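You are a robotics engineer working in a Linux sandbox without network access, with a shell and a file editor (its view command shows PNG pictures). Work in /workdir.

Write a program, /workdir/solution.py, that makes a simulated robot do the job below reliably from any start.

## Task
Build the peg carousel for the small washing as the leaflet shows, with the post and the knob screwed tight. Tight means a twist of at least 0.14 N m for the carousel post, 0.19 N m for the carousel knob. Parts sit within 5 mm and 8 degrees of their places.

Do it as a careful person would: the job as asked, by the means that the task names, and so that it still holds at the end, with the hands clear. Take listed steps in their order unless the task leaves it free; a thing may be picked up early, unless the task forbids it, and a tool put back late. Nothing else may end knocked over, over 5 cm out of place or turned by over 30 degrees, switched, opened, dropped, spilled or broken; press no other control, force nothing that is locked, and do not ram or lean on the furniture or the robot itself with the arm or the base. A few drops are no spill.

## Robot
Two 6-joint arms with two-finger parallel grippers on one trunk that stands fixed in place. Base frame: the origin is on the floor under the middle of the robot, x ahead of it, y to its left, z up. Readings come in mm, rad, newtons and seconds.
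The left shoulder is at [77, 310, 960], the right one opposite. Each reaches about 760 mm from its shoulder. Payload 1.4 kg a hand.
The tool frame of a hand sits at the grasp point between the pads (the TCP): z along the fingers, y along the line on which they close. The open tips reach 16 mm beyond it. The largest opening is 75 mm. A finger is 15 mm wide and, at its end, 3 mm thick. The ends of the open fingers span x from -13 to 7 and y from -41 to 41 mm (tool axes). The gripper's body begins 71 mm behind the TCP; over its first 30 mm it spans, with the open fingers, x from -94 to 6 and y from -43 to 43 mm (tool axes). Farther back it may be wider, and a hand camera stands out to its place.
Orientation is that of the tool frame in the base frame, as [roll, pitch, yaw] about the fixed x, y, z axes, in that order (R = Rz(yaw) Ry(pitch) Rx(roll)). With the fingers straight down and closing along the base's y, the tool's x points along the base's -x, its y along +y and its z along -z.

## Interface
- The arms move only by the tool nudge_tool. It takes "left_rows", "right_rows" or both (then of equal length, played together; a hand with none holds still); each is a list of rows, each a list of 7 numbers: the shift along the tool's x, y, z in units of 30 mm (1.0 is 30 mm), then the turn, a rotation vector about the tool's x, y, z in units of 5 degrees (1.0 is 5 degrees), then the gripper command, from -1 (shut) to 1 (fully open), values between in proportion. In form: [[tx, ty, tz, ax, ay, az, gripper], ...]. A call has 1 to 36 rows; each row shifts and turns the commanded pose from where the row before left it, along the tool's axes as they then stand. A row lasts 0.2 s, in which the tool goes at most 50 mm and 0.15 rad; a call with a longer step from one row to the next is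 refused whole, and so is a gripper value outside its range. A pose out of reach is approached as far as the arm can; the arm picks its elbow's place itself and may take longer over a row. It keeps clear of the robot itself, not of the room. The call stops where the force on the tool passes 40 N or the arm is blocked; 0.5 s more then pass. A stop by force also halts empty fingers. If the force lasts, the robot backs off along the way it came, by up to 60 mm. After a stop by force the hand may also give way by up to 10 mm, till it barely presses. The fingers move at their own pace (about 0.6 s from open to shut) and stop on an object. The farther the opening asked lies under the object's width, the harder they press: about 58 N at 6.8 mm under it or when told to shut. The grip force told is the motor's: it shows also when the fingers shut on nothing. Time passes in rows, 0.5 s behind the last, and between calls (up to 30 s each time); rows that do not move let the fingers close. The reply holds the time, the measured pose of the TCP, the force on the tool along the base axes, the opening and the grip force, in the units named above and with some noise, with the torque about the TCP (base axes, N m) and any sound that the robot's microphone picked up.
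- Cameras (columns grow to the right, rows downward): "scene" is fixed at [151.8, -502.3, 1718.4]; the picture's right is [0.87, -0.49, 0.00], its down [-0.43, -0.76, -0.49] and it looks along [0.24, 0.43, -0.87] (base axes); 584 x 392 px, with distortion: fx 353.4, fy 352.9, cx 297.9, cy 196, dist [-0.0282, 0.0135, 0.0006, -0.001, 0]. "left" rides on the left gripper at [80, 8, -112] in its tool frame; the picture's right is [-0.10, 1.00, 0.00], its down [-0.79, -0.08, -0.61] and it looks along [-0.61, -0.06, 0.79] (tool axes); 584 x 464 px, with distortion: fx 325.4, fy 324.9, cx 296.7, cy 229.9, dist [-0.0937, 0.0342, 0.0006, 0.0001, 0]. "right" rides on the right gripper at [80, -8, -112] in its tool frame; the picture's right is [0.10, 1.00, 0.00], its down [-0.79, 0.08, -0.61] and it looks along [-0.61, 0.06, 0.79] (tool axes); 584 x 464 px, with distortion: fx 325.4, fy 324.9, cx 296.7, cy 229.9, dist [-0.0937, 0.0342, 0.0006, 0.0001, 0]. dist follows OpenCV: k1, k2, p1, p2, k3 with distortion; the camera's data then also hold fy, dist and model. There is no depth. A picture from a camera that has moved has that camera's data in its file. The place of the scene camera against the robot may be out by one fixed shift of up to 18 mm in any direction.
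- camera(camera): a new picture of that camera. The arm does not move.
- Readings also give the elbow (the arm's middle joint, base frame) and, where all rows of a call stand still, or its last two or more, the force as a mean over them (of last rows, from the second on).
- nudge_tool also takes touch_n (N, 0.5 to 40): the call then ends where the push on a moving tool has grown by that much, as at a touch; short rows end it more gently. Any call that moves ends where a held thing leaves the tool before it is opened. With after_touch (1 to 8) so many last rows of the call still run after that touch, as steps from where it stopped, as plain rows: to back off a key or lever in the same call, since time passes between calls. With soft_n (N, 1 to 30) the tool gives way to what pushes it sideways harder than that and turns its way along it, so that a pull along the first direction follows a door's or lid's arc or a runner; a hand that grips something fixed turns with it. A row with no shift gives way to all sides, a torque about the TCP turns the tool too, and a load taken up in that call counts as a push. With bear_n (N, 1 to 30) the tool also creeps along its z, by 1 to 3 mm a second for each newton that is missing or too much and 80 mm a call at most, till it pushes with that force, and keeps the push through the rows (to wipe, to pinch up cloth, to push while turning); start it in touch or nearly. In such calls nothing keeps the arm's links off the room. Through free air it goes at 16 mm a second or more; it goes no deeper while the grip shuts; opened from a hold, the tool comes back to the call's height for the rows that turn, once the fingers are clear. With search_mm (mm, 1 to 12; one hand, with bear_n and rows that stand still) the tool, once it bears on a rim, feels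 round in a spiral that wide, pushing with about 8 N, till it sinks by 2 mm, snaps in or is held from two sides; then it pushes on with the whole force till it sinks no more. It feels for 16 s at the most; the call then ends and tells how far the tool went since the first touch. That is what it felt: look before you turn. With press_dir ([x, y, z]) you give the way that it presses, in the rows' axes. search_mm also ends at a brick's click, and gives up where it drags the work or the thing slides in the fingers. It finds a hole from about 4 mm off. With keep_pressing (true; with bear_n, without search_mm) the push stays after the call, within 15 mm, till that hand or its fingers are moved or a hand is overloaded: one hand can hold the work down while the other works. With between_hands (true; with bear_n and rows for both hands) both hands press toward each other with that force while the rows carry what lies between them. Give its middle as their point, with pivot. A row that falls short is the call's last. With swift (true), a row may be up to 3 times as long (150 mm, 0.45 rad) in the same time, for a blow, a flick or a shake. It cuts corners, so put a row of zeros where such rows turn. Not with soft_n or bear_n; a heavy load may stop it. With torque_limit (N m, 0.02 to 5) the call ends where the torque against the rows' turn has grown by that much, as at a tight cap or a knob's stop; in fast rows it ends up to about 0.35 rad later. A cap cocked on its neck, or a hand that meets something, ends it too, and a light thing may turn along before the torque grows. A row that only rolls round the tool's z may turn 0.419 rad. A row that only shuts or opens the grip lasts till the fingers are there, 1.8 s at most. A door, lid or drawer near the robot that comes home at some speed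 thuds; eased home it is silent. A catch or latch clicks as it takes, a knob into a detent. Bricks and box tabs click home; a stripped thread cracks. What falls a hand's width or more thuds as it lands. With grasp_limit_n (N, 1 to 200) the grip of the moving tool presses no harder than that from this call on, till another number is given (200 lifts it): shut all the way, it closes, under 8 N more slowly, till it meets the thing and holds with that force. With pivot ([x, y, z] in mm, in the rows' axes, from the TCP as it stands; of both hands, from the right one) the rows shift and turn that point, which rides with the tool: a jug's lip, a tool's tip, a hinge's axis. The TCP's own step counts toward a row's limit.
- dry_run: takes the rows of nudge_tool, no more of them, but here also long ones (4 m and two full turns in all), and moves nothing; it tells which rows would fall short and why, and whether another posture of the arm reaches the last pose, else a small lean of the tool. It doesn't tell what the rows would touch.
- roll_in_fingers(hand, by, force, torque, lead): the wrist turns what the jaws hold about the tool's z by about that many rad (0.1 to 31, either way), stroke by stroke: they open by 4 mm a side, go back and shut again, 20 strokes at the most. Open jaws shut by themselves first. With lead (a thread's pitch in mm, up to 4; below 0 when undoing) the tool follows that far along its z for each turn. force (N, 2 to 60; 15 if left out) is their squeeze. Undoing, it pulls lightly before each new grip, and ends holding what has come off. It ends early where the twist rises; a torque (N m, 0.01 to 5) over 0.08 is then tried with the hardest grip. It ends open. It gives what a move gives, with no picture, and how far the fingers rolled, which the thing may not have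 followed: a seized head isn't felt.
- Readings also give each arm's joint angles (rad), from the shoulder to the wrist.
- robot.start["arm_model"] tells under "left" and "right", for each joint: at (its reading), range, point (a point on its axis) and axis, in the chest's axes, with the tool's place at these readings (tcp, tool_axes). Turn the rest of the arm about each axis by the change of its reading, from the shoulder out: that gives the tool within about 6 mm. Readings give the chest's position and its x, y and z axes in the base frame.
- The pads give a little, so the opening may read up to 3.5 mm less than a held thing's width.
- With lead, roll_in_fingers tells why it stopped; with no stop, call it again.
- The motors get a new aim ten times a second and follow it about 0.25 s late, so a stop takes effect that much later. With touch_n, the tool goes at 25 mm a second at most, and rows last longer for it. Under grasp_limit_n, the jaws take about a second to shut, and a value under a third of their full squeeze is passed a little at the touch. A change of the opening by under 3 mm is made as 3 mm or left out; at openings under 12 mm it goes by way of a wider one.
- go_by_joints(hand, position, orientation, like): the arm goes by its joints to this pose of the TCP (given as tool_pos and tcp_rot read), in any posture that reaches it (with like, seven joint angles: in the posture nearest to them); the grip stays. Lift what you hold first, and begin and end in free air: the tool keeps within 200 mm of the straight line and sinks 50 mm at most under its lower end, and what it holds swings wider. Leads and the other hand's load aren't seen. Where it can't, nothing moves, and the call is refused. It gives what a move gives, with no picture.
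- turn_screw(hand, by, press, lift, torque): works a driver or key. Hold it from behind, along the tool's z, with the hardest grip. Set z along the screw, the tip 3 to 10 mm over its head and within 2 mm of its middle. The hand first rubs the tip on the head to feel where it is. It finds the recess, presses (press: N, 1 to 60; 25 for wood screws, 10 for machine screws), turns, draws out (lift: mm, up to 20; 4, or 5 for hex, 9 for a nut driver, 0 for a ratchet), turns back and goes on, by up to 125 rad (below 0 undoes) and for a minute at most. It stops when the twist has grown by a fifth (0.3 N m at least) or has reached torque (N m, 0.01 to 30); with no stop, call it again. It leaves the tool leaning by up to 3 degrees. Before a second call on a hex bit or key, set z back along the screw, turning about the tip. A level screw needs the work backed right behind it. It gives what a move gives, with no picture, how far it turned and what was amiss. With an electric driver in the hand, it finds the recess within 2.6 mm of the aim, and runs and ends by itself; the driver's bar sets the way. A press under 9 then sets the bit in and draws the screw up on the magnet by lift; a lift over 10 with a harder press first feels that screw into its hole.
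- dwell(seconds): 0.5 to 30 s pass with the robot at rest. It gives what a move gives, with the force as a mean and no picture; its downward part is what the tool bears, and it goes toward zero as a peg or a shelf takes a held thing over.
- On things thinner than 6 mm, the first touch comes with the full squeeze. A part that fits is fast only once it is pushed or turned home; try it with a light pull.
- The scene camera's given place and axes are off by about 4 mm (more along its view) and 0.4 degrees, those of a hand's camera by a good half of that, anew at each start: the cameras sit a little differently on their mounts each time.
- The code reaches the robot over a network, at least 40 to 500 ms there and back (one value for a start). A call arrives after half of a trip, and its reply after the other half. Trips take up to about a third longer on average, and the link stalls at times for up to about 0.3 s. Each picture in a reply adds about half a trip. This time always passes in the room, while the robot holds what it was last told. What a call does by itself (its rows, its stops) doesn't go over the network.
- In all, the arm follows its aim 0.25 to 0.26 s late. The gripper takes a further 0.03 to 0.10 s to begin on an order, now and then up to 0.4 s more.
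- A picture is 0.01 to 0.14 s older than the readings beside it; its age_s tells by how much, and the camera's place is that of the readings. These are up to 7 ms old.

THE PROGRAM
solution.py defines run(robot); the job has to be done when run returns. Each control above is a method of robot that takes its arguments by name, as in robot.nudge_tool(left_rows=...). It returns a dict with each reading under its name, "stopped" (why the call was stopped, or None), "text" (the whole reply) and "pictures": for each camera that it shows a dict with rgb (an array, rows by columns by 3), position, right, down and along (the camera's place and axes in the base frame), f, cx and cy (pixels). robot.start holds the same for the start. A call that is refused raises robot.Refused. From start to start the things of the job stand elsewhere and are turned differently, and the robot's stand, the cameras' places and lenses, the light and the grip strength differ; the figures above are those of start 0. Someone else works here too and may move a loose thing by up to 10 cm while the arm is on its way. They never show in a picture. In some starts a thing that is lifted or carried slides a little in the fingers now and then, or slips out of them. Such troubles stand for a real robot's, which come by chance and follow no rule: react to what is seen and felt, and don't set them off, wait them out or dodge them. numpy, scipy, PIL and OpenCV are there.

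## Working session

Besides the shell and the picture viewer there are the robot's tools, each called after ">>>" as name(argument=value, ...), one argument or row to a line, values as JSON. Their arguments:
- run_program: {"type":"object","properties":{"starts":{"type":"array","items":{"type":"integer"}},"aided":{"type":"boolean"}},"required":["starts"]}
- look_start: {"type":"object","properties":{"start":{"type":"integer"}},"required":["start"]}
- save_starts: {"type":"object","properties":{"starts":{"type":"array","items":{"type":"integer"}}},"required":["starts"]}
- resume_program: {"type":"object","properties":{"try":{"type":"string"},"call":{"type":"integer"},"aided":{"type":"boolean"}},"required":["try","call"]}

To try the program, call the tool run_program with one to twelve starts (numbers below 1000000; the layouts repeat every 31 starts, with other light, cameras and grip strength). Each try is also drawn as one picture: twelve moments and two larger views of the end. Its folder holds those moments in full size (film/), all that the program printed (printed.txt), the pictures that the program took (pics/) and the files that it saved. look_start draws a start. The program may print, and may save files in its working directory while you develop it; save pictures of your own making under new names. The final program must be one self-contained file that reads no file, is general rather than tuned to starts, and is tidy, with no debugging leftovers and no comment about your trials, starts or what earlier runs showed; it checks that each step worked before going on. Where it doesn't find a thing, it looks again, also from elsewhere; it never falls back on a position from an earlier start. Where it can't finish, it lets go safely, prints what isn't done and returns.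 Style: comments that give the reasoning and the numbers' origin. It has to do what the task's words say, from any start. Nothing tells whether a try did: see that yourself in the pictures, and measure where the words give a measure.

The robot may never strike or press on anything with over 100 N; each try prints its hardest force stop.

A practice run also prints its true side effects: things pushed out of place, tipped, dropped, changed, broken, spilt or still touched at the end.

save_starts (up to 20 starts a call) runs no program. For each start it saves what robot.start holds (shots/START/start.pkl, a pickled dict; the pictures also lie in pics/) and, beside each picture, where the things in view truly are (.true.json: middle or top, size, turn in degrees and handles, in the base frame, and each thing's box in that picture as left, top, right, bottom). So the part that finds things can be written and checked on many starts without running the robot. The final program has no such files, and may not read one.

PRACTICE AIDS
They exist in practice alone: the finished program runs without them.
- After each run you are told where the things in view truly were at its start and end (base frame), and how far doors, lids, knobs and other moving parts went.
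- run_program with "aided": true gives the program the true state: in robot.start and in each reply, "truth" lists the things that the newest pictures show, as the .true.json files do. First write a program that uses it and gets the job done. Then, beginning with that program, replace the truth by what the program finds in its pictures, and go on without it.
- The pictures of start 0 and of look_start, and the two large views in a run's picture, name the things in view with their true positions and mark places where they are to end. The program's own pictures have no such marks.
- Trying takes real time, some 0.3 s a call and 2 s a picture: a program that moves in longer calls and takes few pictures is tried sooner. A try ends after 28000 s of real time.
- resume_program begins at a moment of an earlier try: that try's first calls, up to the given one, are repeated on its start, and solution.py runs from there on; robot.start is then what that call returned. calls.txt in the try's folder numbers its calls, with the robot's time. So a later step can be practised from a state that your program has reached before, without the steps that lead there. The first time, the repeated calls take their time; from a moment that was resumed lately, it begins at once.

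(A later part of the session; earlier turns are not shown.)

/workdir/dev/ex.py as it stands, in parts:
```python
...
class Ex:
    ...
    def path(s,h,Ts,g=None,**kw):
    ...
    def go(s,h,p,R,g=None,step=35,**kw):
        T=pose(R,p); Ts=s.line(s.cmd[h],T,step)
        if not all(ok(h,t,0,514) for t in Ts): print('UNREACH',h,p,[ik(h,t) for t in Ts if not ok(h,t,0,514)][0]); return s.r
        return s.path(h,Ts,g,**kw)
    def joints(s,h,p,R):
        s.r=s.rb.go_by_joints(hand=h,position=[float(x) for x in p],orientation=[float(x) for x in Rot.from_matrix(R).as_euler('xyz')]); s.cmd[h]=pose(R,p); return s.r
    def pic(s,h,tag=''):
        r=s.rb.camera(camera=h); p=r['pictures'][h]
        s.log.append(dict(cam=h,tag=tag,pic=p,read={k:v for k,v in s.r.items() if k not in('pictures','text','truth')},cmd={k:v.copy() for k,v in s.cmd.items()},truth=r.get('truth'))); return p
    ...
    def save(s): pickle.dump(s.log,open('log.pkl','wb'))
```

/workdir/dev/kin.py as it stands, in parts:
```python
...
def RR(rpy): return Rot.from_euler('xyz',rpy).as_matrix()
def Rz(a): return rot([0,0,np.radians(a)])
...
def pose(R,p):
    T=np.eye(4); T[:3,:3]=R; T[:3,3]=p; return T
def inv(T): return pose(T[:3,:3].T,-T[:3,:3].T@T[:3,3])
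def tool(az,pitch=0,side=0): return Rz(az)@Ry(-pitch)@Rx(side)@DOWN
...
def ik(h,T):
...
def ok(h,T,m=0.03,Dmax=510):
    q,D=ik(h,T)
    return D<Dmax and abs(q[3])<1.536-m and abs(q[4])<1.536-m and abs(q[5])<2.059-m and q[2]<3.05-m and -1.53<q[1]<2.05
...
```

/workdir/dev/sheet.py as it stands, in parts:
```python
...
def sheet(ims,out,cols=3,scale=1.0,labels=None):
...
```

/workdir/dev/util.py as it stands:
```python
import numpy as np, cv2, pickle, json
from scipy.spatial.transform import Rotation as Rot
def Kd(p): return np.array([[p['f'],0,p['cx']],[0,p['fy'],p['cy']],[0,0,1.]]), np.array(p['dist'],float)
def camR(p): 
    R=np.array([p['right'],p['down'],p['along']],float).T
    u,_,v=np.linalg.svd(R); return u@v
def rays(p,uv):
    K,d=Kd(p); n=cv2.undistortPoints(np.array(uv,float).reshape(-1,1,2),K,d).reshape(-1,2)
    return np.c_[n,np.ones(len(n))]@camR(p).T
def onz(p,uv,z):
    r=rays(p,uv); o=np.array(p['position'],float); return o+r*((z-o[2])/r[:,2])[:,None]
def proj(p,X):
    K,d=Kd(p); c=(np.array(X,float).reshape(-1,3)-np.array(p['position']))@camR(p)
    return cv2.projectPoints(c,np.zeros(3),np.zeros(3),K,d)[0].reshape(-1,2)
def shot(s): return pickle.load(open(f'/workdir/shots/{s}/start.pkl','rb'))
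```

View /workdir/v/a.png

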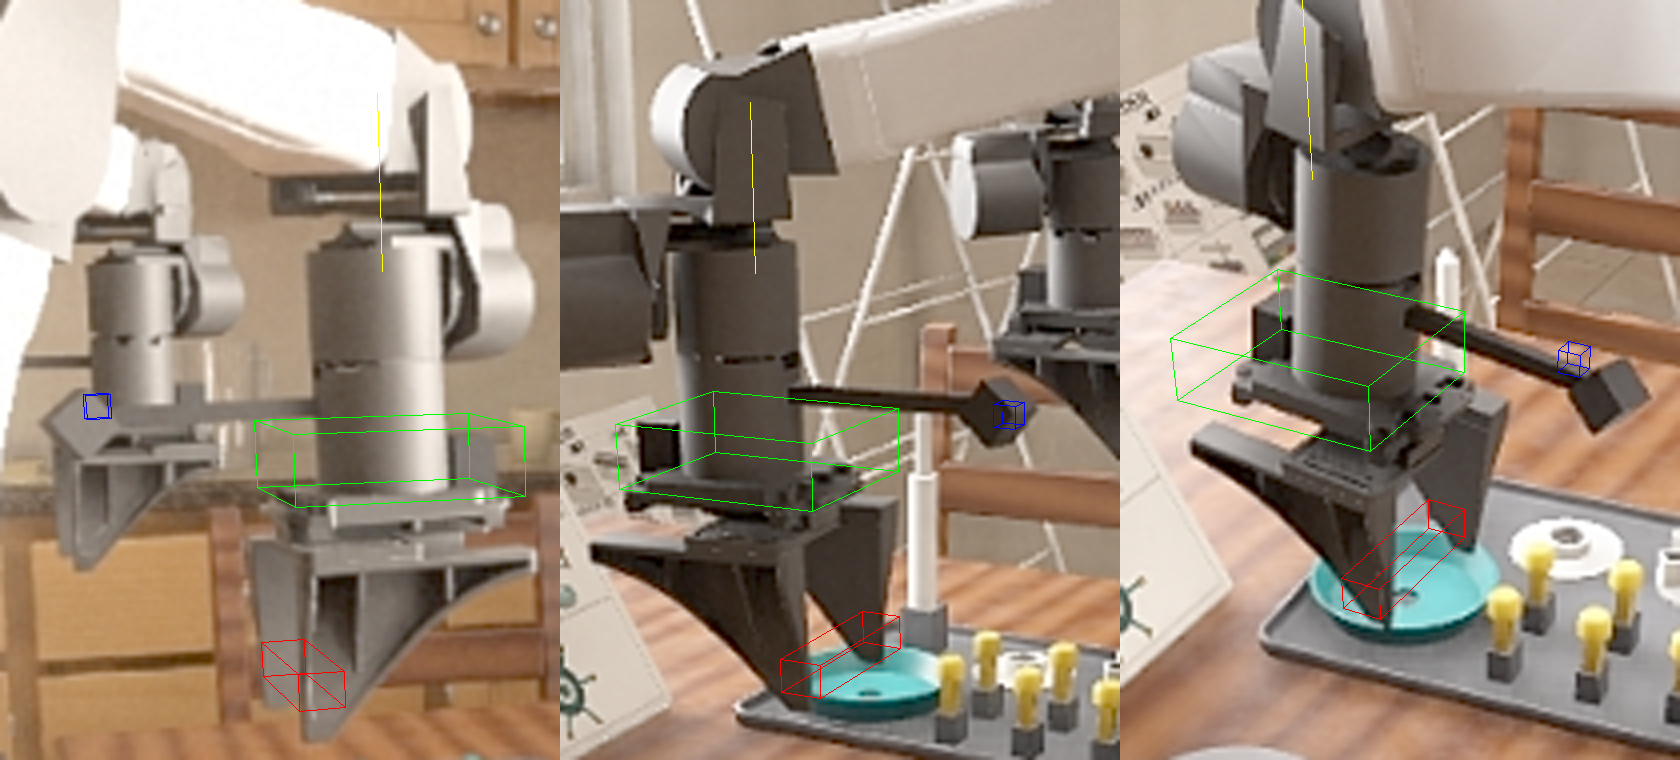

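```bash
cd /workdir; grep -A7 '== 22' v/truth.txt | cut -c1-200; cat >> dev/ex.py <<'E'
    def view(s,h,X,az,pitch,dist=175,ang=18,side=0,tag='',lift=0):
        R=tool(az,pitch,side); a=np.radians(ang)
        t=np.array([80-dist*np.sin(a),0,-112+dist*np.cos(a)]); p=np.array(X,float)-R@t
        if not ok(h,pose(R,p)): print('no view',tag,p,ik(h,pose(R,p))); return
        s.go(h,p,R); s.path(h,[s.cmd[h]]); s.pic(h,tag)
E
cat > solution.py <<'E'
import sys; sys.path.insert(0,'/workdir/dev')
from ex import *
def run(robot):
    e=Ex(robot); t0=time.time()
    tr={}
    for t in robot.start['truth']: tr.setdefault(t['name'].split()[-1],[]).append(t)
    h='left'
    e.joints('right',[300,-330,1000],tool(0,0)); e.joints(h,[300,450,950],tool(0,0))
    for az,p,d in ((0,0,260),(0,15,175),(60,0,175),(-60,10,175),(0,35,190)): e.view(h,[400,225,785],az,p,d,tag='foot')
    e.go(h,[330,400,900],tool(0,0))
    for X,az,p,d in (([366,463,795],0,0,260),([300,420,795],0,10,165),([300,510,795],0,25,175),([340,420,795],90,0,165),([340,510,795],90,20,175),([340,480,795],45,25,175)): e.view(h,X,az,p,d,tag='arms')
    e.go(h,[330,440,900],tool(0,0))
    e.view(h,[340,510,795],-80,15,175,tag='arms')
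    e.go(h,[400,440,900],tool(0,0))
    for az,p,d in ((0,10,175),(45,25,175),(0,35,185)): e.view(h,[525,450,795],az,p,d,tag='knob')
    e.go(h,[330,400,950],tool(0,0))
    h='right'
    e.view(h,[380,-130,800],0,0,330,tag='tray')
    for az,p,d in ((0,0,190),(50,15,185),(-40,20,190),(0,30,200)): e.view(h,[284,-183,809],az,p,d,tag='hub')
    for az,p,d in ((0,0,175),(60,10,180),(20,30,185)): e.view(h,[300,-55,825],az,p,d,tag='pegs')
    e.go(h,[330,-130,900],tool(30,10))
    for az,p,d in ((60,0,200),(50,20,210)): e.view(h,[399,-185,780],az,p,d,tag='disc')
    e.go(h,[400,-80,920],tool(30,10))
    for az,p,d in ((30,10,230),(40,25,240)): e.view(h,[483,-78,783],az,p,d,tag='dish')
    e.go(h,[380,-150,950],tool(20,10))
    e.view(h,[502,-212,880],10,40,280,25,tag='post')
    e.go(h,[380,-200,1020],tool(10,30))
    e.view(h,[502,-212,962],10,30,175,20,tag='post')
    e.view(h,[502,-212,962],-20,40,175,20,tag='post')
    e.go(h,[380,-150,1020],tool(10,20))
    e.go(h,[360,0,950],tool(0,0))
    for g in (1,0,-1):
        e.path(h,[e.cmd[h]]*4,g); e.pic(h,'grip%g'%g); print(e.r['right_opening'])
        e.go('left',[360,190,960],tool(-90,50)); e.pic('left','other')
    e.go(h,[360,0,950],tool(90,0),1);e.pic('left','other')
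    e.save(); print(time.time()-t0)
E
```

```text
== 22
   carousel arm (257,460,778|-88|0) (300,462,778|-88|0) (344,463,778|-88|0) (388,464,778|-88|0) (432,465,778|-88|0) (476,466,778|-88|0) 
   carousel foot (400,225,771|-92|0) 
   carousel hub (284,-183,785|-91|0) 
   clamp disc (399,-186,768|-91|0) 
   drip dish (483,-80,772|-91|0) 
   hanging peg (261,-82,793|-91|0) (262,-20,793|-91|0) (323,-83,793|-91|0) (324,-21,793|-91|0) (385,-85,793|-91|0) (386,-23,793|-91|0) 
== 23
```

>>> run_program(
  starts=[22],
  aided=true,
)

```text
start 22: the program ran to its end; ended at 124 s after 115 calls; force stops 0; side effects: none; picture: runs/005_start22/film.png
truly, at the start (base frame, mm): carousel foot middle [400.0, 225.0, 771.0], turned -92.0 degrees; drip dish middle [483.0, -80.0, 772.0], turned -91.0 degrees; carousel hub middle [284.0, -183.0, 785.0], turned -91.0 degrees; carousel arm middle [257.0, 460.0, 778.0], turned -88.0 degrees; hanging peg middle [262.0, -20.0, 793.0], turned -91.0 degrees; carousel arm middle [300.0, 462.0, 778.0], turned -88.0 degrees; hanging peg middle [261.0, -82.0, 793.0], turned -91.0 degrees; carousel arm middle [344.0, 463.0, 778.0], turned -88.0 degrees; hanging peg middle [324.0, -21.0, 793.0], turned -91.0 degrees; carousel arm middle [388.0, 464.0, 778.0], turned -88.0 degrees; hanging peg middle [323.0, -83.0, 793.0], turned -91.0 degrees; carousel arm middle [432.0, 465.0, 778.0], turned -88.0 degrees; hanging peg middle [386.0, -23.0, 793.0], turned -91.0 degrees; carousel arm middle [476.0, 466.0, 778.0], turned -88.0 degrees; hanging peg middle [385.0, -85.0, 793.0], turned -91.0 degrees; clamp disc middle [399.0, -186.0, 768.0], turned -91.0 degrees
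truly, at the end (base frame, mm): carousel foot middle [400.0, 225.0, 771.0], turned -92.0 degrees; drip dish middle [483.0, -80.0, 772.0], turned -91.0 degrees; carousel hub middle [284.0, -183.0, 785.0], turned -91.0 degrees; carousel arm middle [257.0, 460.0, 778.0], turned -88.0 degrees; hanging peg middle [262.0, -20.0, 793.0], turned -91.0 degrees; carousel arm middle [300.0, 462.0, 778.0], turned -88.0 degrees; hanging peg middle [261.0, -82.0, 793.0], turned -91.0 degrees; carousel arm middle [344.0, 463.0, 778.0], turned -88.0 degrees; hanging peg middle [324.0, -21.0, 793.0], turned -91.0 degrees; carousel arm middle [388.0, 464.0, 778.0], turned -88.0 degrees; hanging peg middle [323.0, -83.0, 793.0], turned -91.0 degrees; carousel arm middle [432.0, 465.0, 778.0], turned -88.0 degrees; hanging peg middle [386.0, -23.0, 793.0], turned -91.0 degrees; carousel arm middle [476.0, 466.0, 778.0], turned -88.0 degrees; hanging peg middle [385.0, -85.0, 793.0], turned -91.0 degrees; clamp disc middle [399.0, -186.0, 768.0], turned -91.0 degrees
75.0
38.0
0.0
UNREACH right [360, 0, 950] (array([ 0.73,  0.83,  0.77,  1.54,  0.  , -0.51]), np.float64(498.4999596892332))
130.7856616973877
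```

```bash
cd /workdir/dev; python3 -c "
from util import *; from sheet import sheet
L=pickle.load(open('../runs/005_start22/log.pkl','rb'))
print([(i,l['tag']) for i,l in enumerate(L)])
I=lambda i:L[i]['pic']['rgb'][::-1,::-1,::-1]
ix=[1,4,6,7,9,10,14,17,19,21,22,23]
sheet([I(i)[150:] for i in ix],'../v/a.png',3,1.0,ix)
ix=[25,27,28,29,30,32,33,34,35,36,37]
sheet([I(i) for i in ix if i<len(L)],'../v/b.png',4,0.8,ix)
"
```

```text
[(0, 'foot'), (1, 'foot'), (2, 'foot'), (3, 'foot'), (4, 'foot'), (5, 'arms'), (6, 'arms'), (7, 'arms'), (8, 'arms'), (9, 'arms'), (10, 'arms'), (11, 'arms'), (12, 'knob'), (13, 'knob'), (14, 'knob'), (15, 'tray'), (16, 'hub'), (17, 'hub'), (18, 'hub'), (19, 'hub'), (20, 'pegs'), (21, 'pegs'), (22, 'pegs'), (23, 'disc'), (24, 'disc'), (25, 'dish'), (26, 'dish'), (27, 'post'), (28, 'post'), (29, 'post'), (30, 'grip1'), (31, 'other'), (32, 'grip0'), (33, 'other'), (34, 'grip-1'), (35, 'other'), (36, 'other')]
```

View /workdir/v/a.png

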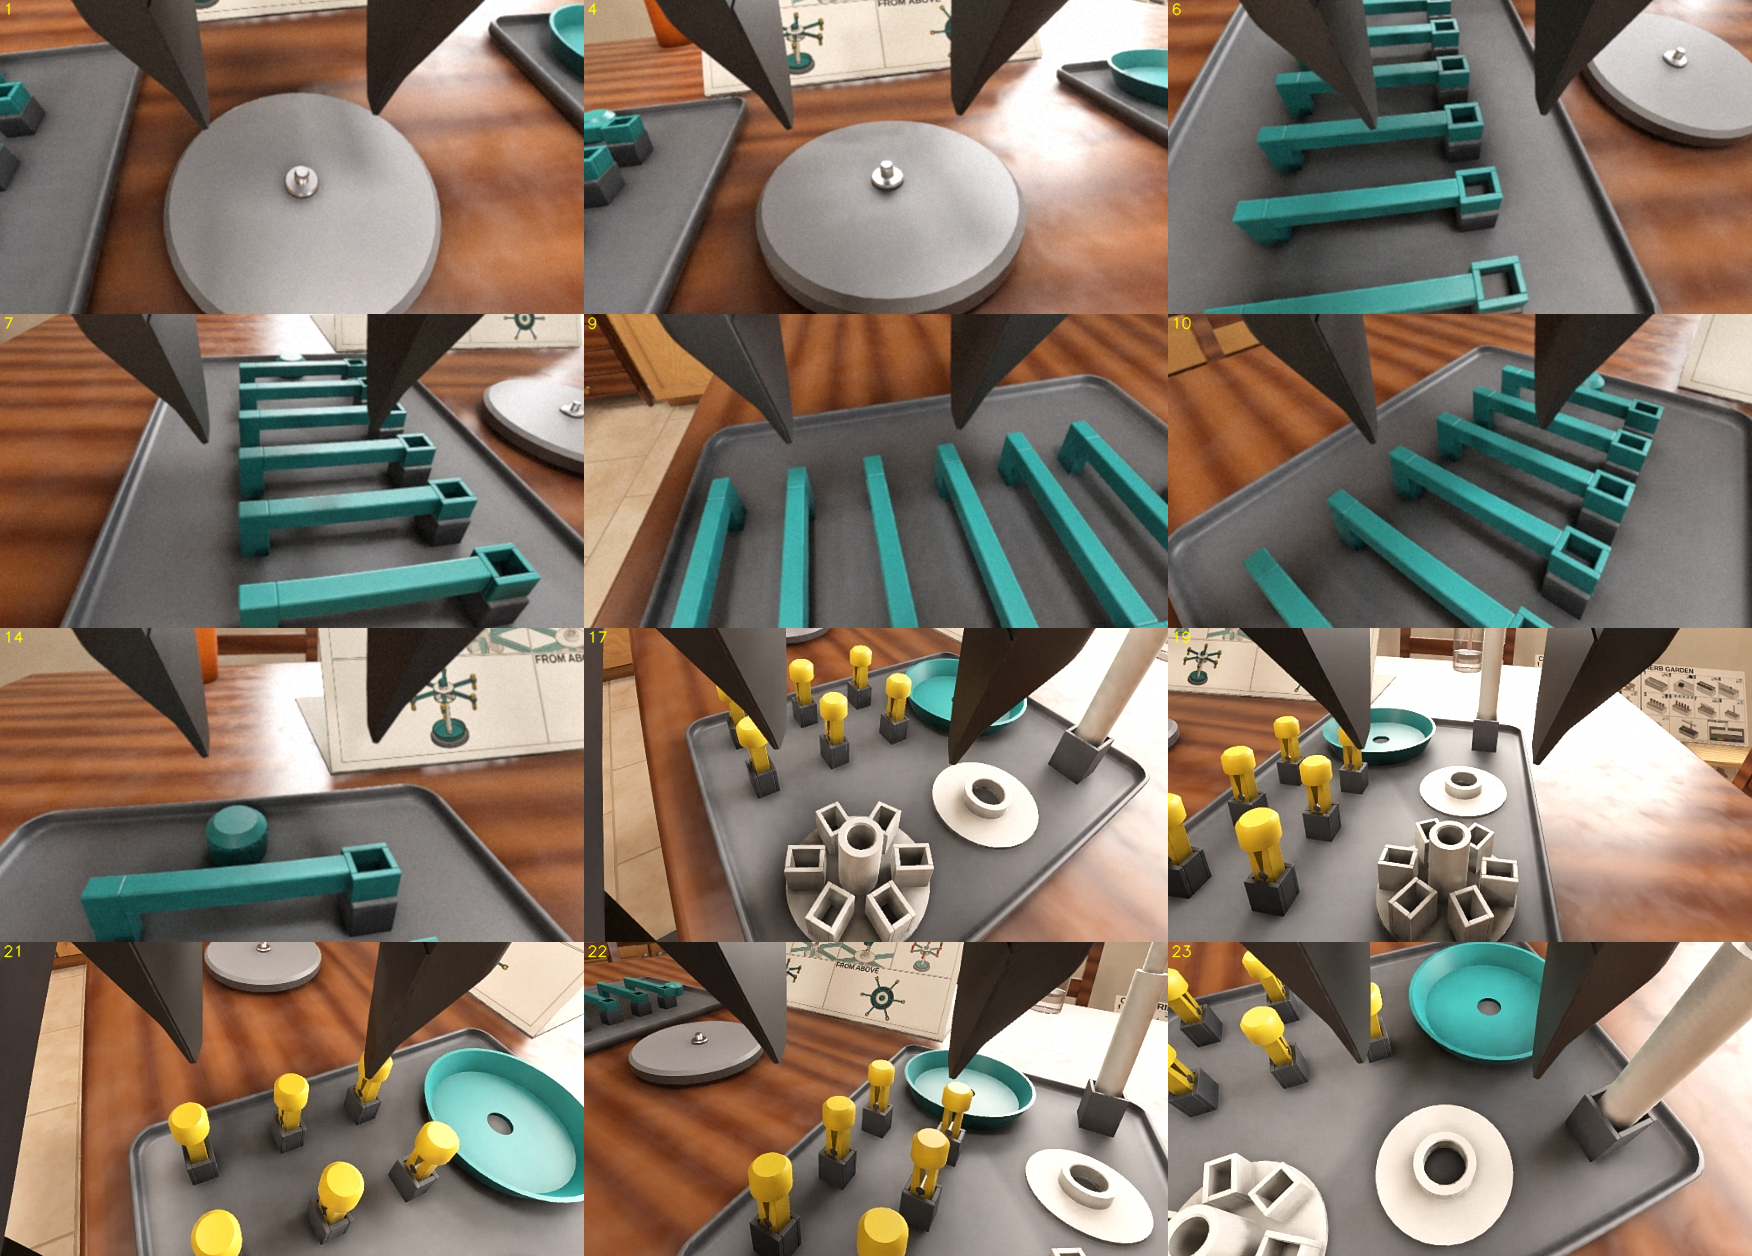

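View /workdir/v/b.png

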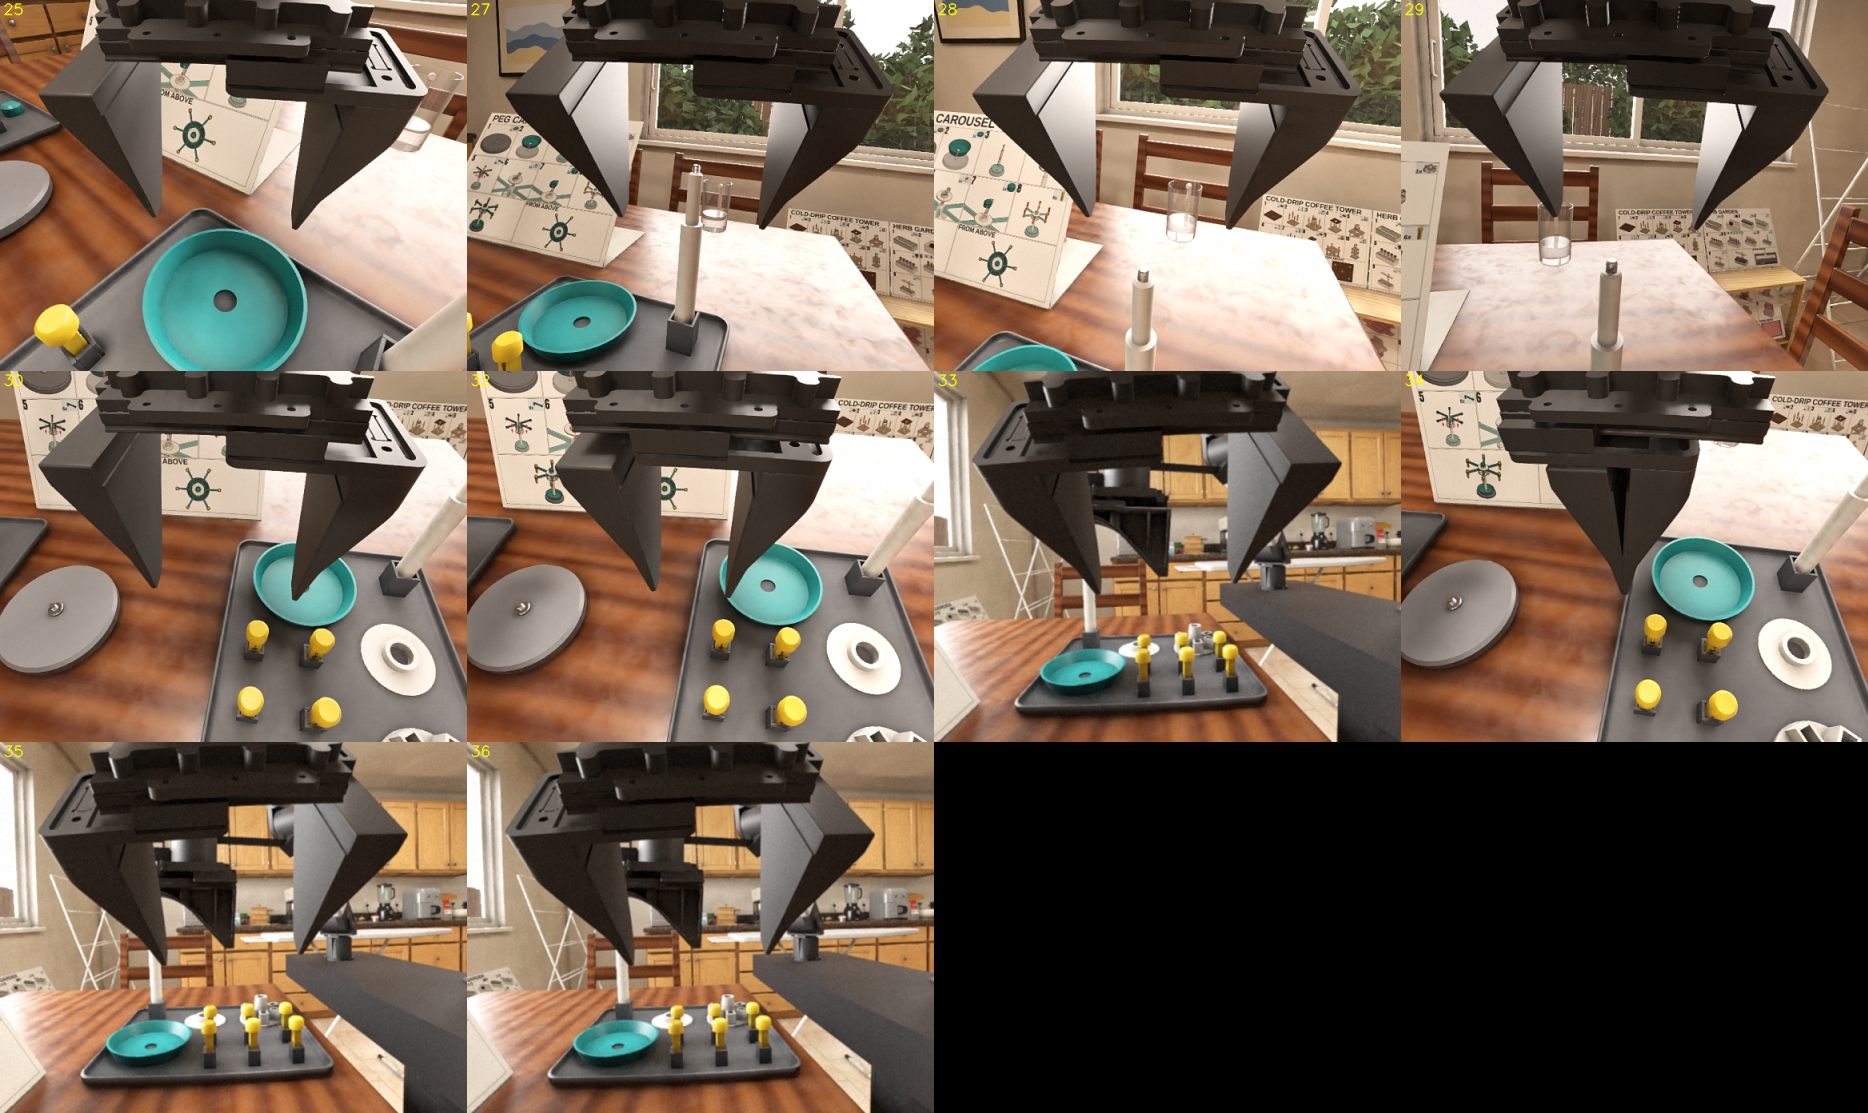

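```bash
cd /workdir/dev; python3 -c "
from util import *; from sheet import sheet
L=pickle.load(open('../runs/005_start22/log.pkl','rb'))
def C(i,x,y,w,g=1):
    im=L[i]['pic']['rgb'][::-1,::-1,::-1]; x=min(max(x-w//2,0),584-w); y=min(max(y-w//2,0),464-w)
    return cv2.resize(((im[y:y+w,x:x+w]/255.)**g*255).astype(np.uint8),(440,440),interpolation=cv2.INTER_CUBIC)
ims=[C(4,302,325,60),C(19,282,395,150),C(19,92,380,120,.7),C(22,340,375,110,.7),C(14,237,360,90,.7),C(14,370,405,100,.7),C(28,260,390,130),C(23,276,385,150),C(23,440,330,130,.7),C(7,260,360,100,.6),C(17,275,390,160),C(21,335,415,110,.7)]
sheet(ims,'../v/a.png',4)
"
```

```text
(no output)
```

View /workdir/v/a.png

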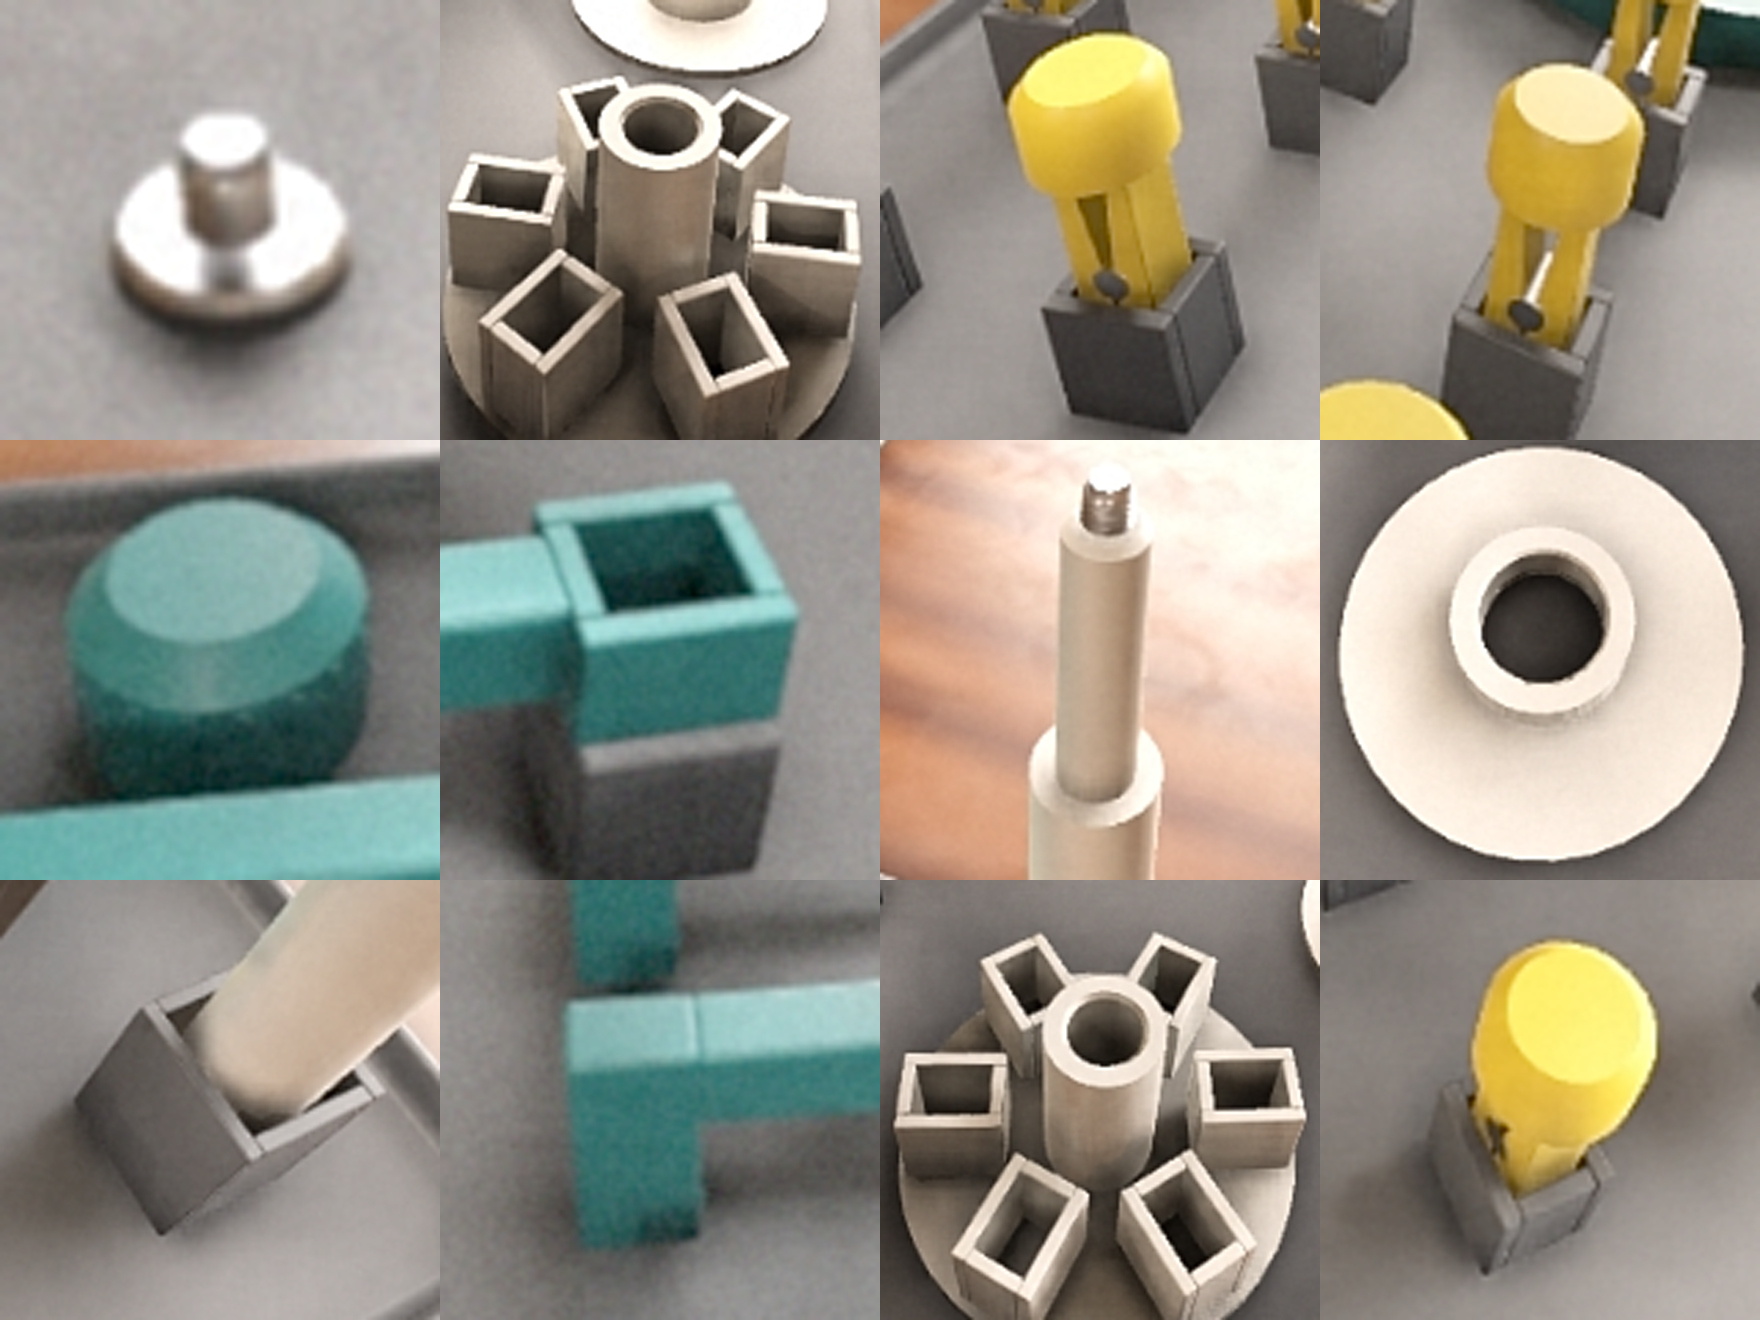

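```bash
cd /workdir/dev; cat > vis.py <<'E'
import numpy as np, cv2
from kin import *

def at(x=0,y=0,z=0,yaw=0): return pose(Rz(yaw),[x,y,z])
def apply(T,P): return np.asarray(P,float)@T[:3,:3].T+T[:3,3]

class Shape:
    """A rigid body of boxes and turned profiles, with the edges that a camera sees of it."""
    def __init__(s,step=2.5):
        s.step=step; s.P=np.zeros((0,3)); s.D=np.zeros((0,3)); s.id=np.zeros(0,int); s.names=[]
        s.solids=[]; s.cones=[]; s.sides=[]; s.hull=[]; s.counts=None; s.made=[]
    def count(s,length):
        n=max(2,int(round(length/s.step))) if s.counts is None else s.counts[len(s.made)]
        s.made.append(n); return n
    def add(s,P,D,name):
        s.names.append(name); s.P=np.r_[s.P,P]; s.D=np.r_[s.D,D]; s.id=np.r_[s.id,np.full(len(P),len(s.names)-1)]
    def line(s,a,b,name='',T=np.eye(4)):
        a,b=apply(T,[a,b]); L=np.linalg.norm(b-a); n=s.count(L)
        m=min(1.2/L,.3); t=m+(1-2*m)*(np.arange(n)+.5)/n
        s.add(a+t[:,None]*(b-a),np.tile((b-a)/L,(n,1)),name); return s
    def rect(s,x0,x1,w,z,name='',T=np.eye(4),sides=(0,1,2,3)):
        c=[(x0,-w/2,z),(x1,-w/2,z),(x1,w/2,z),(x0,w/2,z)]
        for i in sides: s.line(c[i],c[(i+1)%4],name,T)
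        return s
    def posts(s,x0,x1,w,z0,z1,name='',T=np.eye(4)):
        for x in {x0,x1} if x0==x1 else (x0,x1):
            for y in (-w/2,w/2): s.line((x,y,z0),(x,y,z1),name,T)
        return s
    def box(s,x0,x1,y0,y1,z0,z1,T=np.eye(4)):
        N=np.r_[np.eye(3),-np.eye(3)]@T[:3,:3].T
        s.solids.append(np.c_[N,np.array([x1,y1,z1,-x0,-y0,-z0])+N@T[:3,3]])
        s.hull+=list(apply(T,[(x,y,z) for x in (x0,x1) for y in (y0,y1) for z in (z0,z1)])); return s
    def frame(s,cx,lx,ly,wall,z0,z1,name='',T=np.eye(4),foot=True):
        a,b=lx/2,ly/2
        s.box(cx-a-wall,cx-a,-b-wall,b+wall,z0,z1,T).box(cx+a,cx+a+wall,-b-wall,b+wall,z0,z1,T)
        s.box(cx-a,cx+a,b,b+wall,z0,z1,T).box(cx-a,cx+a,-b-wall,-b,z0,z1,T)
        s.rect(cx-a,cx+a,ly,z1,name+' hole',T).rect(cx-a-wall,cx+a+wall,ly+2*wall,z1,name+' top',T)
        if foot: s.rect(cx-a-wall,cx+a+wall,ly+2*wall,z0,name+' foot',T)
        return s.posts(cx-a-wall,cx+a+wall,ly+2*wall,z0,z1,name+' corner',T)
    def turned(s,prof,skip=()):
        for i,(r,z) in enumerate(prof):
            if r>0 and i not in skip:
                n=max(8,s.count(2*np.pi*r)); a=np.arange(n)*2*np.pi/n
                s.add(np.c_[r*np.cos(a),r*np.sin(a),np.full(n,z)],np.c_[-np.sin(a),np.cos(a),0*a],'ring %d'%i)
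            s.hull+=[(r*1.1*np.cos(a),r*1.1*np.sin(a),z) for a in np.arange(8)*np.pi/4]
        for i,((r0,z0),(r1,z1)) in enumerate(zip(prof,prof[1:])):
            s.cones.append((r0,z0,r1,z1))
            if z1-z0>2.5:
                s.names.append('side %d'%i); n=s.count(z1-z0); s.sides.append((r0,z0,r1,z1,n,len(s.names)-1))
        return s
    def edges(s,C):
        """Points, tangents and names of all edges, with the outline as seen from C."""
        P,D,I=[s.P],[s.D],[s.id]; rho=np.hypot(C[0],C[1]); phi=np.arctan2(C[1],C[0])
        for r0,z0,r1,z1,n,i in s.sides:
            k=(r1-r0)/(z1-z0); c=(r0+k*(C[2]-z0))/max(rho,1e-6); t=(np.arange(n)+.5)/n
            for sg in (-1,1):
                a=phi+sg*np.arccos(np.clip(c,-1,1)); r=(r0+t*(r1-r0))*(1 if abs(c)<1 else np.nan)
                P.append(np.c_[r*np.cos(a),r*np.sin(a),z0+t*(z1-z0)])
                D.append(np.tile(np.array([k*np.cos(a),k*np.sin(a),1])/np.hypot(k,1),(n,1))); I.append(np.full(n,i))
        return np.concatenate(P),np.concatenate(D),np.concatenate(I)
    def hides(s,C,P,slack=0.15):
        """Which of the points P the body hides from C."""
        V=P-C; L=np.linalg.norm(V,axis=1); V=V/L[:,None]; out=np.zeros(len(P),bool)
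        with np.errstate(all='ignore'):
            for H in s.solids:
                a=V@H[:,:3].T; t=(H[:,3]-slack*.2-H[:,:3]@C)/a
                t0=np.where(a<0,t,0).max(1); t1=np.where(a>=0,t,1e9).min(1)
                out|=(t0<t1)&(t0<L-slack)
            for r0,z0,r1,z1 in s.cones:
                if abs(z1-z0)<1e-3:
                    t=(z0-C[2])/V[:,2]; r=np.hypot(C[0]+t*V[:,0],C[1]+t*V[:,1])
                    out|=(t>0)&(t<L-4*slack)&(r>min(r0,r1))&(r<max(r0,r1)); continue
                k=(r1-r0)/(z1-z0); c0=r0+k*(C[2]-z0)
                A=V[:,0]**2+V[:,1]**2-(k*V[:,2])**2; B=C[0]*V[:,0]+C[1]*V[:,1]-c0*k*V[:,2]
                d=np.sqrt(B*B-A*(C[0]**2+C[1]**2-c0*c0))
                for t in ((-B-d)/A,(-B+d)/A):
                    z=C[2]+t*V[:,2]; out|=(t>0)&(t<L-4*slack)&(z>min(z0,z1))&(z<max(z0,z1))
        return out

class Picture:
    def __init__(s,p,gamma=1.0):
        s.rgb=p['rgb']; s.f=np.array([p['f'],p['fy']]); s.c=np.array([p['cx'],p['cy']]); s.dist=np.array(p['dist'],float)
        u,_,v=np.linalg.svd(np.array([p['right'],p['down'],p['along']],float).T)
        s.read=pose(u@v,p['position']); s.T=s.read.copy()
        s.img=cv2.GaussianBlur(s.rgb.astype(np.float32),(0,0),0.6); s.h,s.w=s.rgb.shape[:2]
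    def pix(s,X):
        n=X[...,:2]/np.maximum(X[...,2:],1e-3); x,y=n[...,0],n[...,1]; r=np.minimum(x*x+y*y,3); k1,k2,p1,p2,_=s.dist
        g=1+k1*r+k2*r*r
        return np.stack([x*g+2*p1*x*y+p2*(r+2*x*x),y*g+p1*(r+2*y*y)+2*p2*x*y],-1)*s.f+s.c
    def project(s,X): return s.pix(apply(inv(s.T),X))
    def rays(s,uv):
        K=np.array([[s.f[0],0,s.c[0]],[0,s.f[1],s.c[1]],[0,0,1]])
        n=cv2.undistortPoints(np.array(uv,float).reshape(-1,1,2),K,s.dist).reshape(-1,2)
        return np.c_[n,np.ones(len(n))]@s.T[:3,:3].T
    def on_level(s,uv,z):
        r=s.rays(uv); return s.T[:3,3]+r*((z-s.T[2,3])/r[:,2])[:,None]
    def inside(s,u,m=3): return (u[...,0]>m)&(u[...,1]>m)&(u[...,0]<s.w-1-m)&(u[...,1]<s.h-1-m)
    def sample(s,u,img=None):
        u=np.nan_to_num(u).astype(np.float32)
        return cv2.remap(s.img if img is None else img,u[...,0],u[...,1],cv2.INTER_LINEAR,borderMode=cv2.BORDER_REPLICATE)
    def normals(s,X,D):
        u=s.pix(X); t=s.pix(X+.1*D)-u; L=np.linalg.norm(t,axis=-1,keepdims=True); t=t/np.maximum(L,1e-9)
        return u,np.stack([-t[...,1],t[...,0]],-1),L[...,0]*10
    def search(s,u,n,reach):
        """Offset along n of the likeliest edge near each u, its strength and its step of colour."""
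        k=int(2*reach)+3; d=np.arange(-k,k+1)*.5; t=np.c_[n[:,1],-n[:,0]]
        G=u[:,None]+d[None,:,None]*n[:,None]
        V=(s.sample(G)+s.sample(G+t[:,None])+s.sample(G-t[:,None]))/3
        dV=V[:,2:]-V[:,:-2]; g=np.linalg.norm(dV,axis=2); d=d[1:-1]
        peak=(g[:,1:-1]>=g[:,:-2])&(g[:,1:-1]>g[:,2:])
        sc=np.where(peak,np.minimum(g[:,1:-1],25)*np.exp(-.5*(d[1:-1]/(reach*.6))**2),0)
        j=sc.argmax(1)+1; i=np.arange(len(u)); a,b,c=g[i,j-1],g[i,j],g[i,j+1]
        off=d[j]+.25*np.clip((a-c)/np.minimum(a-2*b+c,-1e-6),-1,1)
        return off,np.where(sc.max(1)>0,b,0),dV[i,j]

def visible(pic,shape,Tc,others):
    """Index of the edge points of shape (pose Tc in the camera) that nothing hides."""
    P,D,I=shape.edges(inv(Tc)[:3,3]); X=apply(Tc,P); Dc=D@Tc[:3,:3].T
    u,n,L=pic.normals(X,Dc)
    keep=np.flatnonzero((X[:,2]>20)&pic.inside(u,5)&(L*X[:,2]/pic.f[0]>.25))
    for sh,T in [(shape,Tc)]+others:
        if not len(keep): break
        H=apply(T,sh.hull)
        if H[:,2].max()<0: continue
        k=np.arange(len(keep))
        if H[:,2].min()>5:
            b=H[:,:2]/H[:,2:]; x=X[keep,:2]/X[keep,2:]
            k=np.flatnonzero((x>b.min(0)).all(1)&(x<b.max(0)).all(1))
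            if not len(k): continue
        Ti=inv(T); keep=np.delete(keep,k[sh.hides(Ti[:3,3],apply(Ti,X[keep[k]]))])
    return keep,X[keep],Dc[keep],I[keep]

def draw(pic,items,k=2,extra=()):
    im=cv2.resize(np.ascontiguousarray(pic.rgb[:,:,::-1]),None,fx=k,fy=k,interpolation=cv2.INTER_CUBIC)
    for i,(sh,T) in enumerate(items):
        _,X,D,_=visible(pic,sh,T,[o for j,o in enumerate(items) if j!=i]+list(extra))
        for u in pic.pix(X): cv2.circle(im,tuple(((u+.5)*k*16-8).astype(int)),int(16*.8),(255,0,255),-1,cv2.LINE_AA,4)
    return im[::-1,::-1].copy()
E
cat > geo.py <<'E'
from vis import *
from scipy.spatial import ConvexHull
G=dict(fr=75,fz1=15,frt=71,fz2=19,cr=8,cz=22,sr=3,sz=32,
 dr=66,drb=58,dw=2.5,dfl=2.5,dh=8.5,dz=22,
 hr=44,hz=5,htr=12,hhr=7.6,htz=48,hsc=30,hsx=15,hsy=11,hsw=2.2,hsz=27,
 al=126,aw=10,at=14,abz=22,aei=13.2,aew=2.4,aez=20,
 pr=10.5,prt=8,pz1=48,pz2=61,pw=12,pd=12,
 phi=14,phw=2,phz=22,
 kr=14,krt=10,kz1=14,kz2=18,
 cdr=41,cdz=3,ccr=17,chr=12.6,ccz=14,
 por=11,poz1=145,por2=7,poz2=192,por3=3,poz3=201,
 qhi=24,qhw=2,qhz=30,bw=20,bz=20)
def build(name,g=G,counts=None):
    s=Shape(); s.counts=counts; g=type('g',(),g)
    if name=='foot': s.step=3.5; s.turned([(0,0),(g.fr,0),(g.fr,g.fz1),(g.frt,g.fz2),(g.cr,g.fz2),(g.cr,g.cz),(g.sr,g.cz),(g.sr,g.sz),(0,g.sz)],skip=(1,))
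    if name=='dish': s.step=3.5; s.turned([(g.dh,0),(g.drb,0),(g.dr,g.dz),(g.dr-g.dw,g.dz),(g.drb-g.dw+1,g.dfl),(g.dh,g.dfl),(g.dh,0)],skip=(6,))
    if name=='hub':
        s.turned([(g.hhr,0),(g.hr,0),(g.hr,g.hz),(g.htr,g.hz),(g.htr,g.htz),(g.hhr,g.htz),(g.hhr,0)],skip=(0,3,6))
        for k in range(6): s.frame(g.hsc,g.hsx,g.hsy,g.hsw,g.hz,g.hsz,'socket',at(yaw=60*k),foot=False)
    if name=='arm':
        a=g.al/2; e=g.aei+2*g.aew; w=g.aw
        s.box(-a,-a+g.at,-w/2,w/2,0,34).box(-a,a-e,-w/2,w/2,g.abz,34).frame(a-e/2,g.aei,g.aei,g.aew,g.aez,34,'eye')
        s.rect(-a,a-e,w,34,'bar top',sides=(0,2,3)).rect(-a+g.at,a-e,w,g.abz,'bar low',sides=(0,2)).rect(-a,-a+g.at,w,0,'tenon end')
        s.posts(-a,-a,w,0,34,'tenon back').posts(-a+g.at,-a+g.at,w,0,g.abz,'tenon front')
    if name=='peg':
        s.step=2; s.turned([(0,g.pz1),(g.pr,g.pz1),(g.pr,g.pz2),(g.prt,64),(0,64)],skip=(2,))
        s.box(-g.pw/2,g.pw/2,-g.pd/2,g.pd/2,0,g.pz1).posts(-g.pw/2,g.pw/2,g.pd,0,30,'shank').rect(-g.pw/2,g.pw/2,g.pd,0,'tip')
    if name=='pegholder': s.frame(0,g.phi,g.phi,g.phw,0,g.phz,'holder')
    if name=='postholder': s.frame(0,g.qhi,g.qhi,g.qhw,0,g.qhz,'holder')
    if name=='block': s.box(-g.bw/2,g.bw/2,-g.bw/2,g.bw/2,0,g.bz).rect(-g.bw/2,g.bw/2,g.bw,g.bz,'top').posts(-g.bw/2,g.bw/2,g.bw,0,g.bz,'corner')
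    if name=='knob': s.step=2; s.turned([(0,0),(g.kr,0),(g.kr,g.kz1),(g.krt,g.kz2),(0,g.kz2)])
    if name=='disc': s.turned([(g.chr,0),(g.cdr,0),(g.cdr,g.cdz),(g.ccr,g.cdz),(g.ccr,g.ccz),(g.chr,g.ccz),(g.chr,0)],skip=(6,))
    if name=='post': s.turned([(0,0),(g.por,0),(g.por,g.poz1),(g.por2,g.poz1),(g.por2,g.poz2),(g.por3,g.poz2),(g.por3,g.poz3),(0,g.poz3)])
    return s
MOUNT={}
for h,sg in (('left',1),('right',-1)):
    d=pickle.load(open('/workdir/shots/0/start.pkl','rb')) if 0 else None
def hand_shape(opening,m=1.5):
    s=Shape()
    def hull(P):
        E=ConvexHull(P).equations; E=np.unique(E.round(6),axis=0); s.solids.append(np.c_[E[:,:3],m-E[:,3]]); s.hull+=[p+m*2*np.sign(p-np.mean(P,0)) for p in np.array(P,float)]
    for sg in (-1,1):
        o=opening/2
        hull([(x,sg*(o+y),z) for x,y,z in ((7,0,16),(7,3,16),(-3,0,16),(-3,3,16),(8,0,-62),(8,26,-62),(-55,0,-62),(-55,26,-62),(8,26,-55))])
    s.box(-100,12,-66,66,-130,-56)
    return s
E
cat > fitgeo.py <<'E'
import sys,pickle,json
from geo import *
np.set_printoptions(precision=2,suppress=True,linewidth=170)
L=pickle.load(open('../runs/005_start22/log.pkl','rb'))
tr=json.load(open('../shots/22/pics/000_scene.true.json'))['things']
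objs=[]
for t in tr:
    n=t['name'].split()[-1]; x,y,_=t['centre']; objs.append([n,at(x,y,t['foot_top_z'][0],t['yaw'])])
    if n=='peg': objs.append(['pegholder',objs[-1][1].copy()])
    if n=='arm': objs.append(['block',objs[-1][1]@at(54)])
objs+=[['post',at(507,-208,761)],['postholder',at(507,-208,761,-91)],['knob',at(526,464,761)]]
for l in L:
    l['P']=Picture(l['pic']); h=l['cam']; l['tool']=pose(RR(l['read'][h+'_tcp_rot']),l['read'][h+'_tool_pos']); l['mount']=inv(l['tool'])@l['P'].read
    l['hand']=(hand_shape(l['read'][h+'_opening']),inv(l['mount']))
if __name__=='__main__':
    from sheet import sheet
    S={n:build(n) for n,_ in objs}
    print(L[0]['mount'].round(4),L[20]['mount'].round(4))
    ix=[1,7,14,17,22,27]
    sheet([draw(L[i]['P'],[(S[n],inv(L[i]['P'].T)@T) for n,T in objs],2,[L[i]['hand']])[250:] for i in ix],'../v/a.png',2,.75)
E
python3 fitgeo.py
```

```text
[[  -0.1    -0.79   -0.61   79.99]
 [   1.     -0.08   -0.06    7.05]
 [   0.     -0.61    0.79 -111.63]
 [   0.      0.      0.      1.  ]] [[   0.1    -0.79   -0.61   79.95]
 [   1.      0.08    0.06   -7.26]
 [   0.     -0.61    0.79 -112.73]
 [   0.      0.      0.      1.  ]]
```

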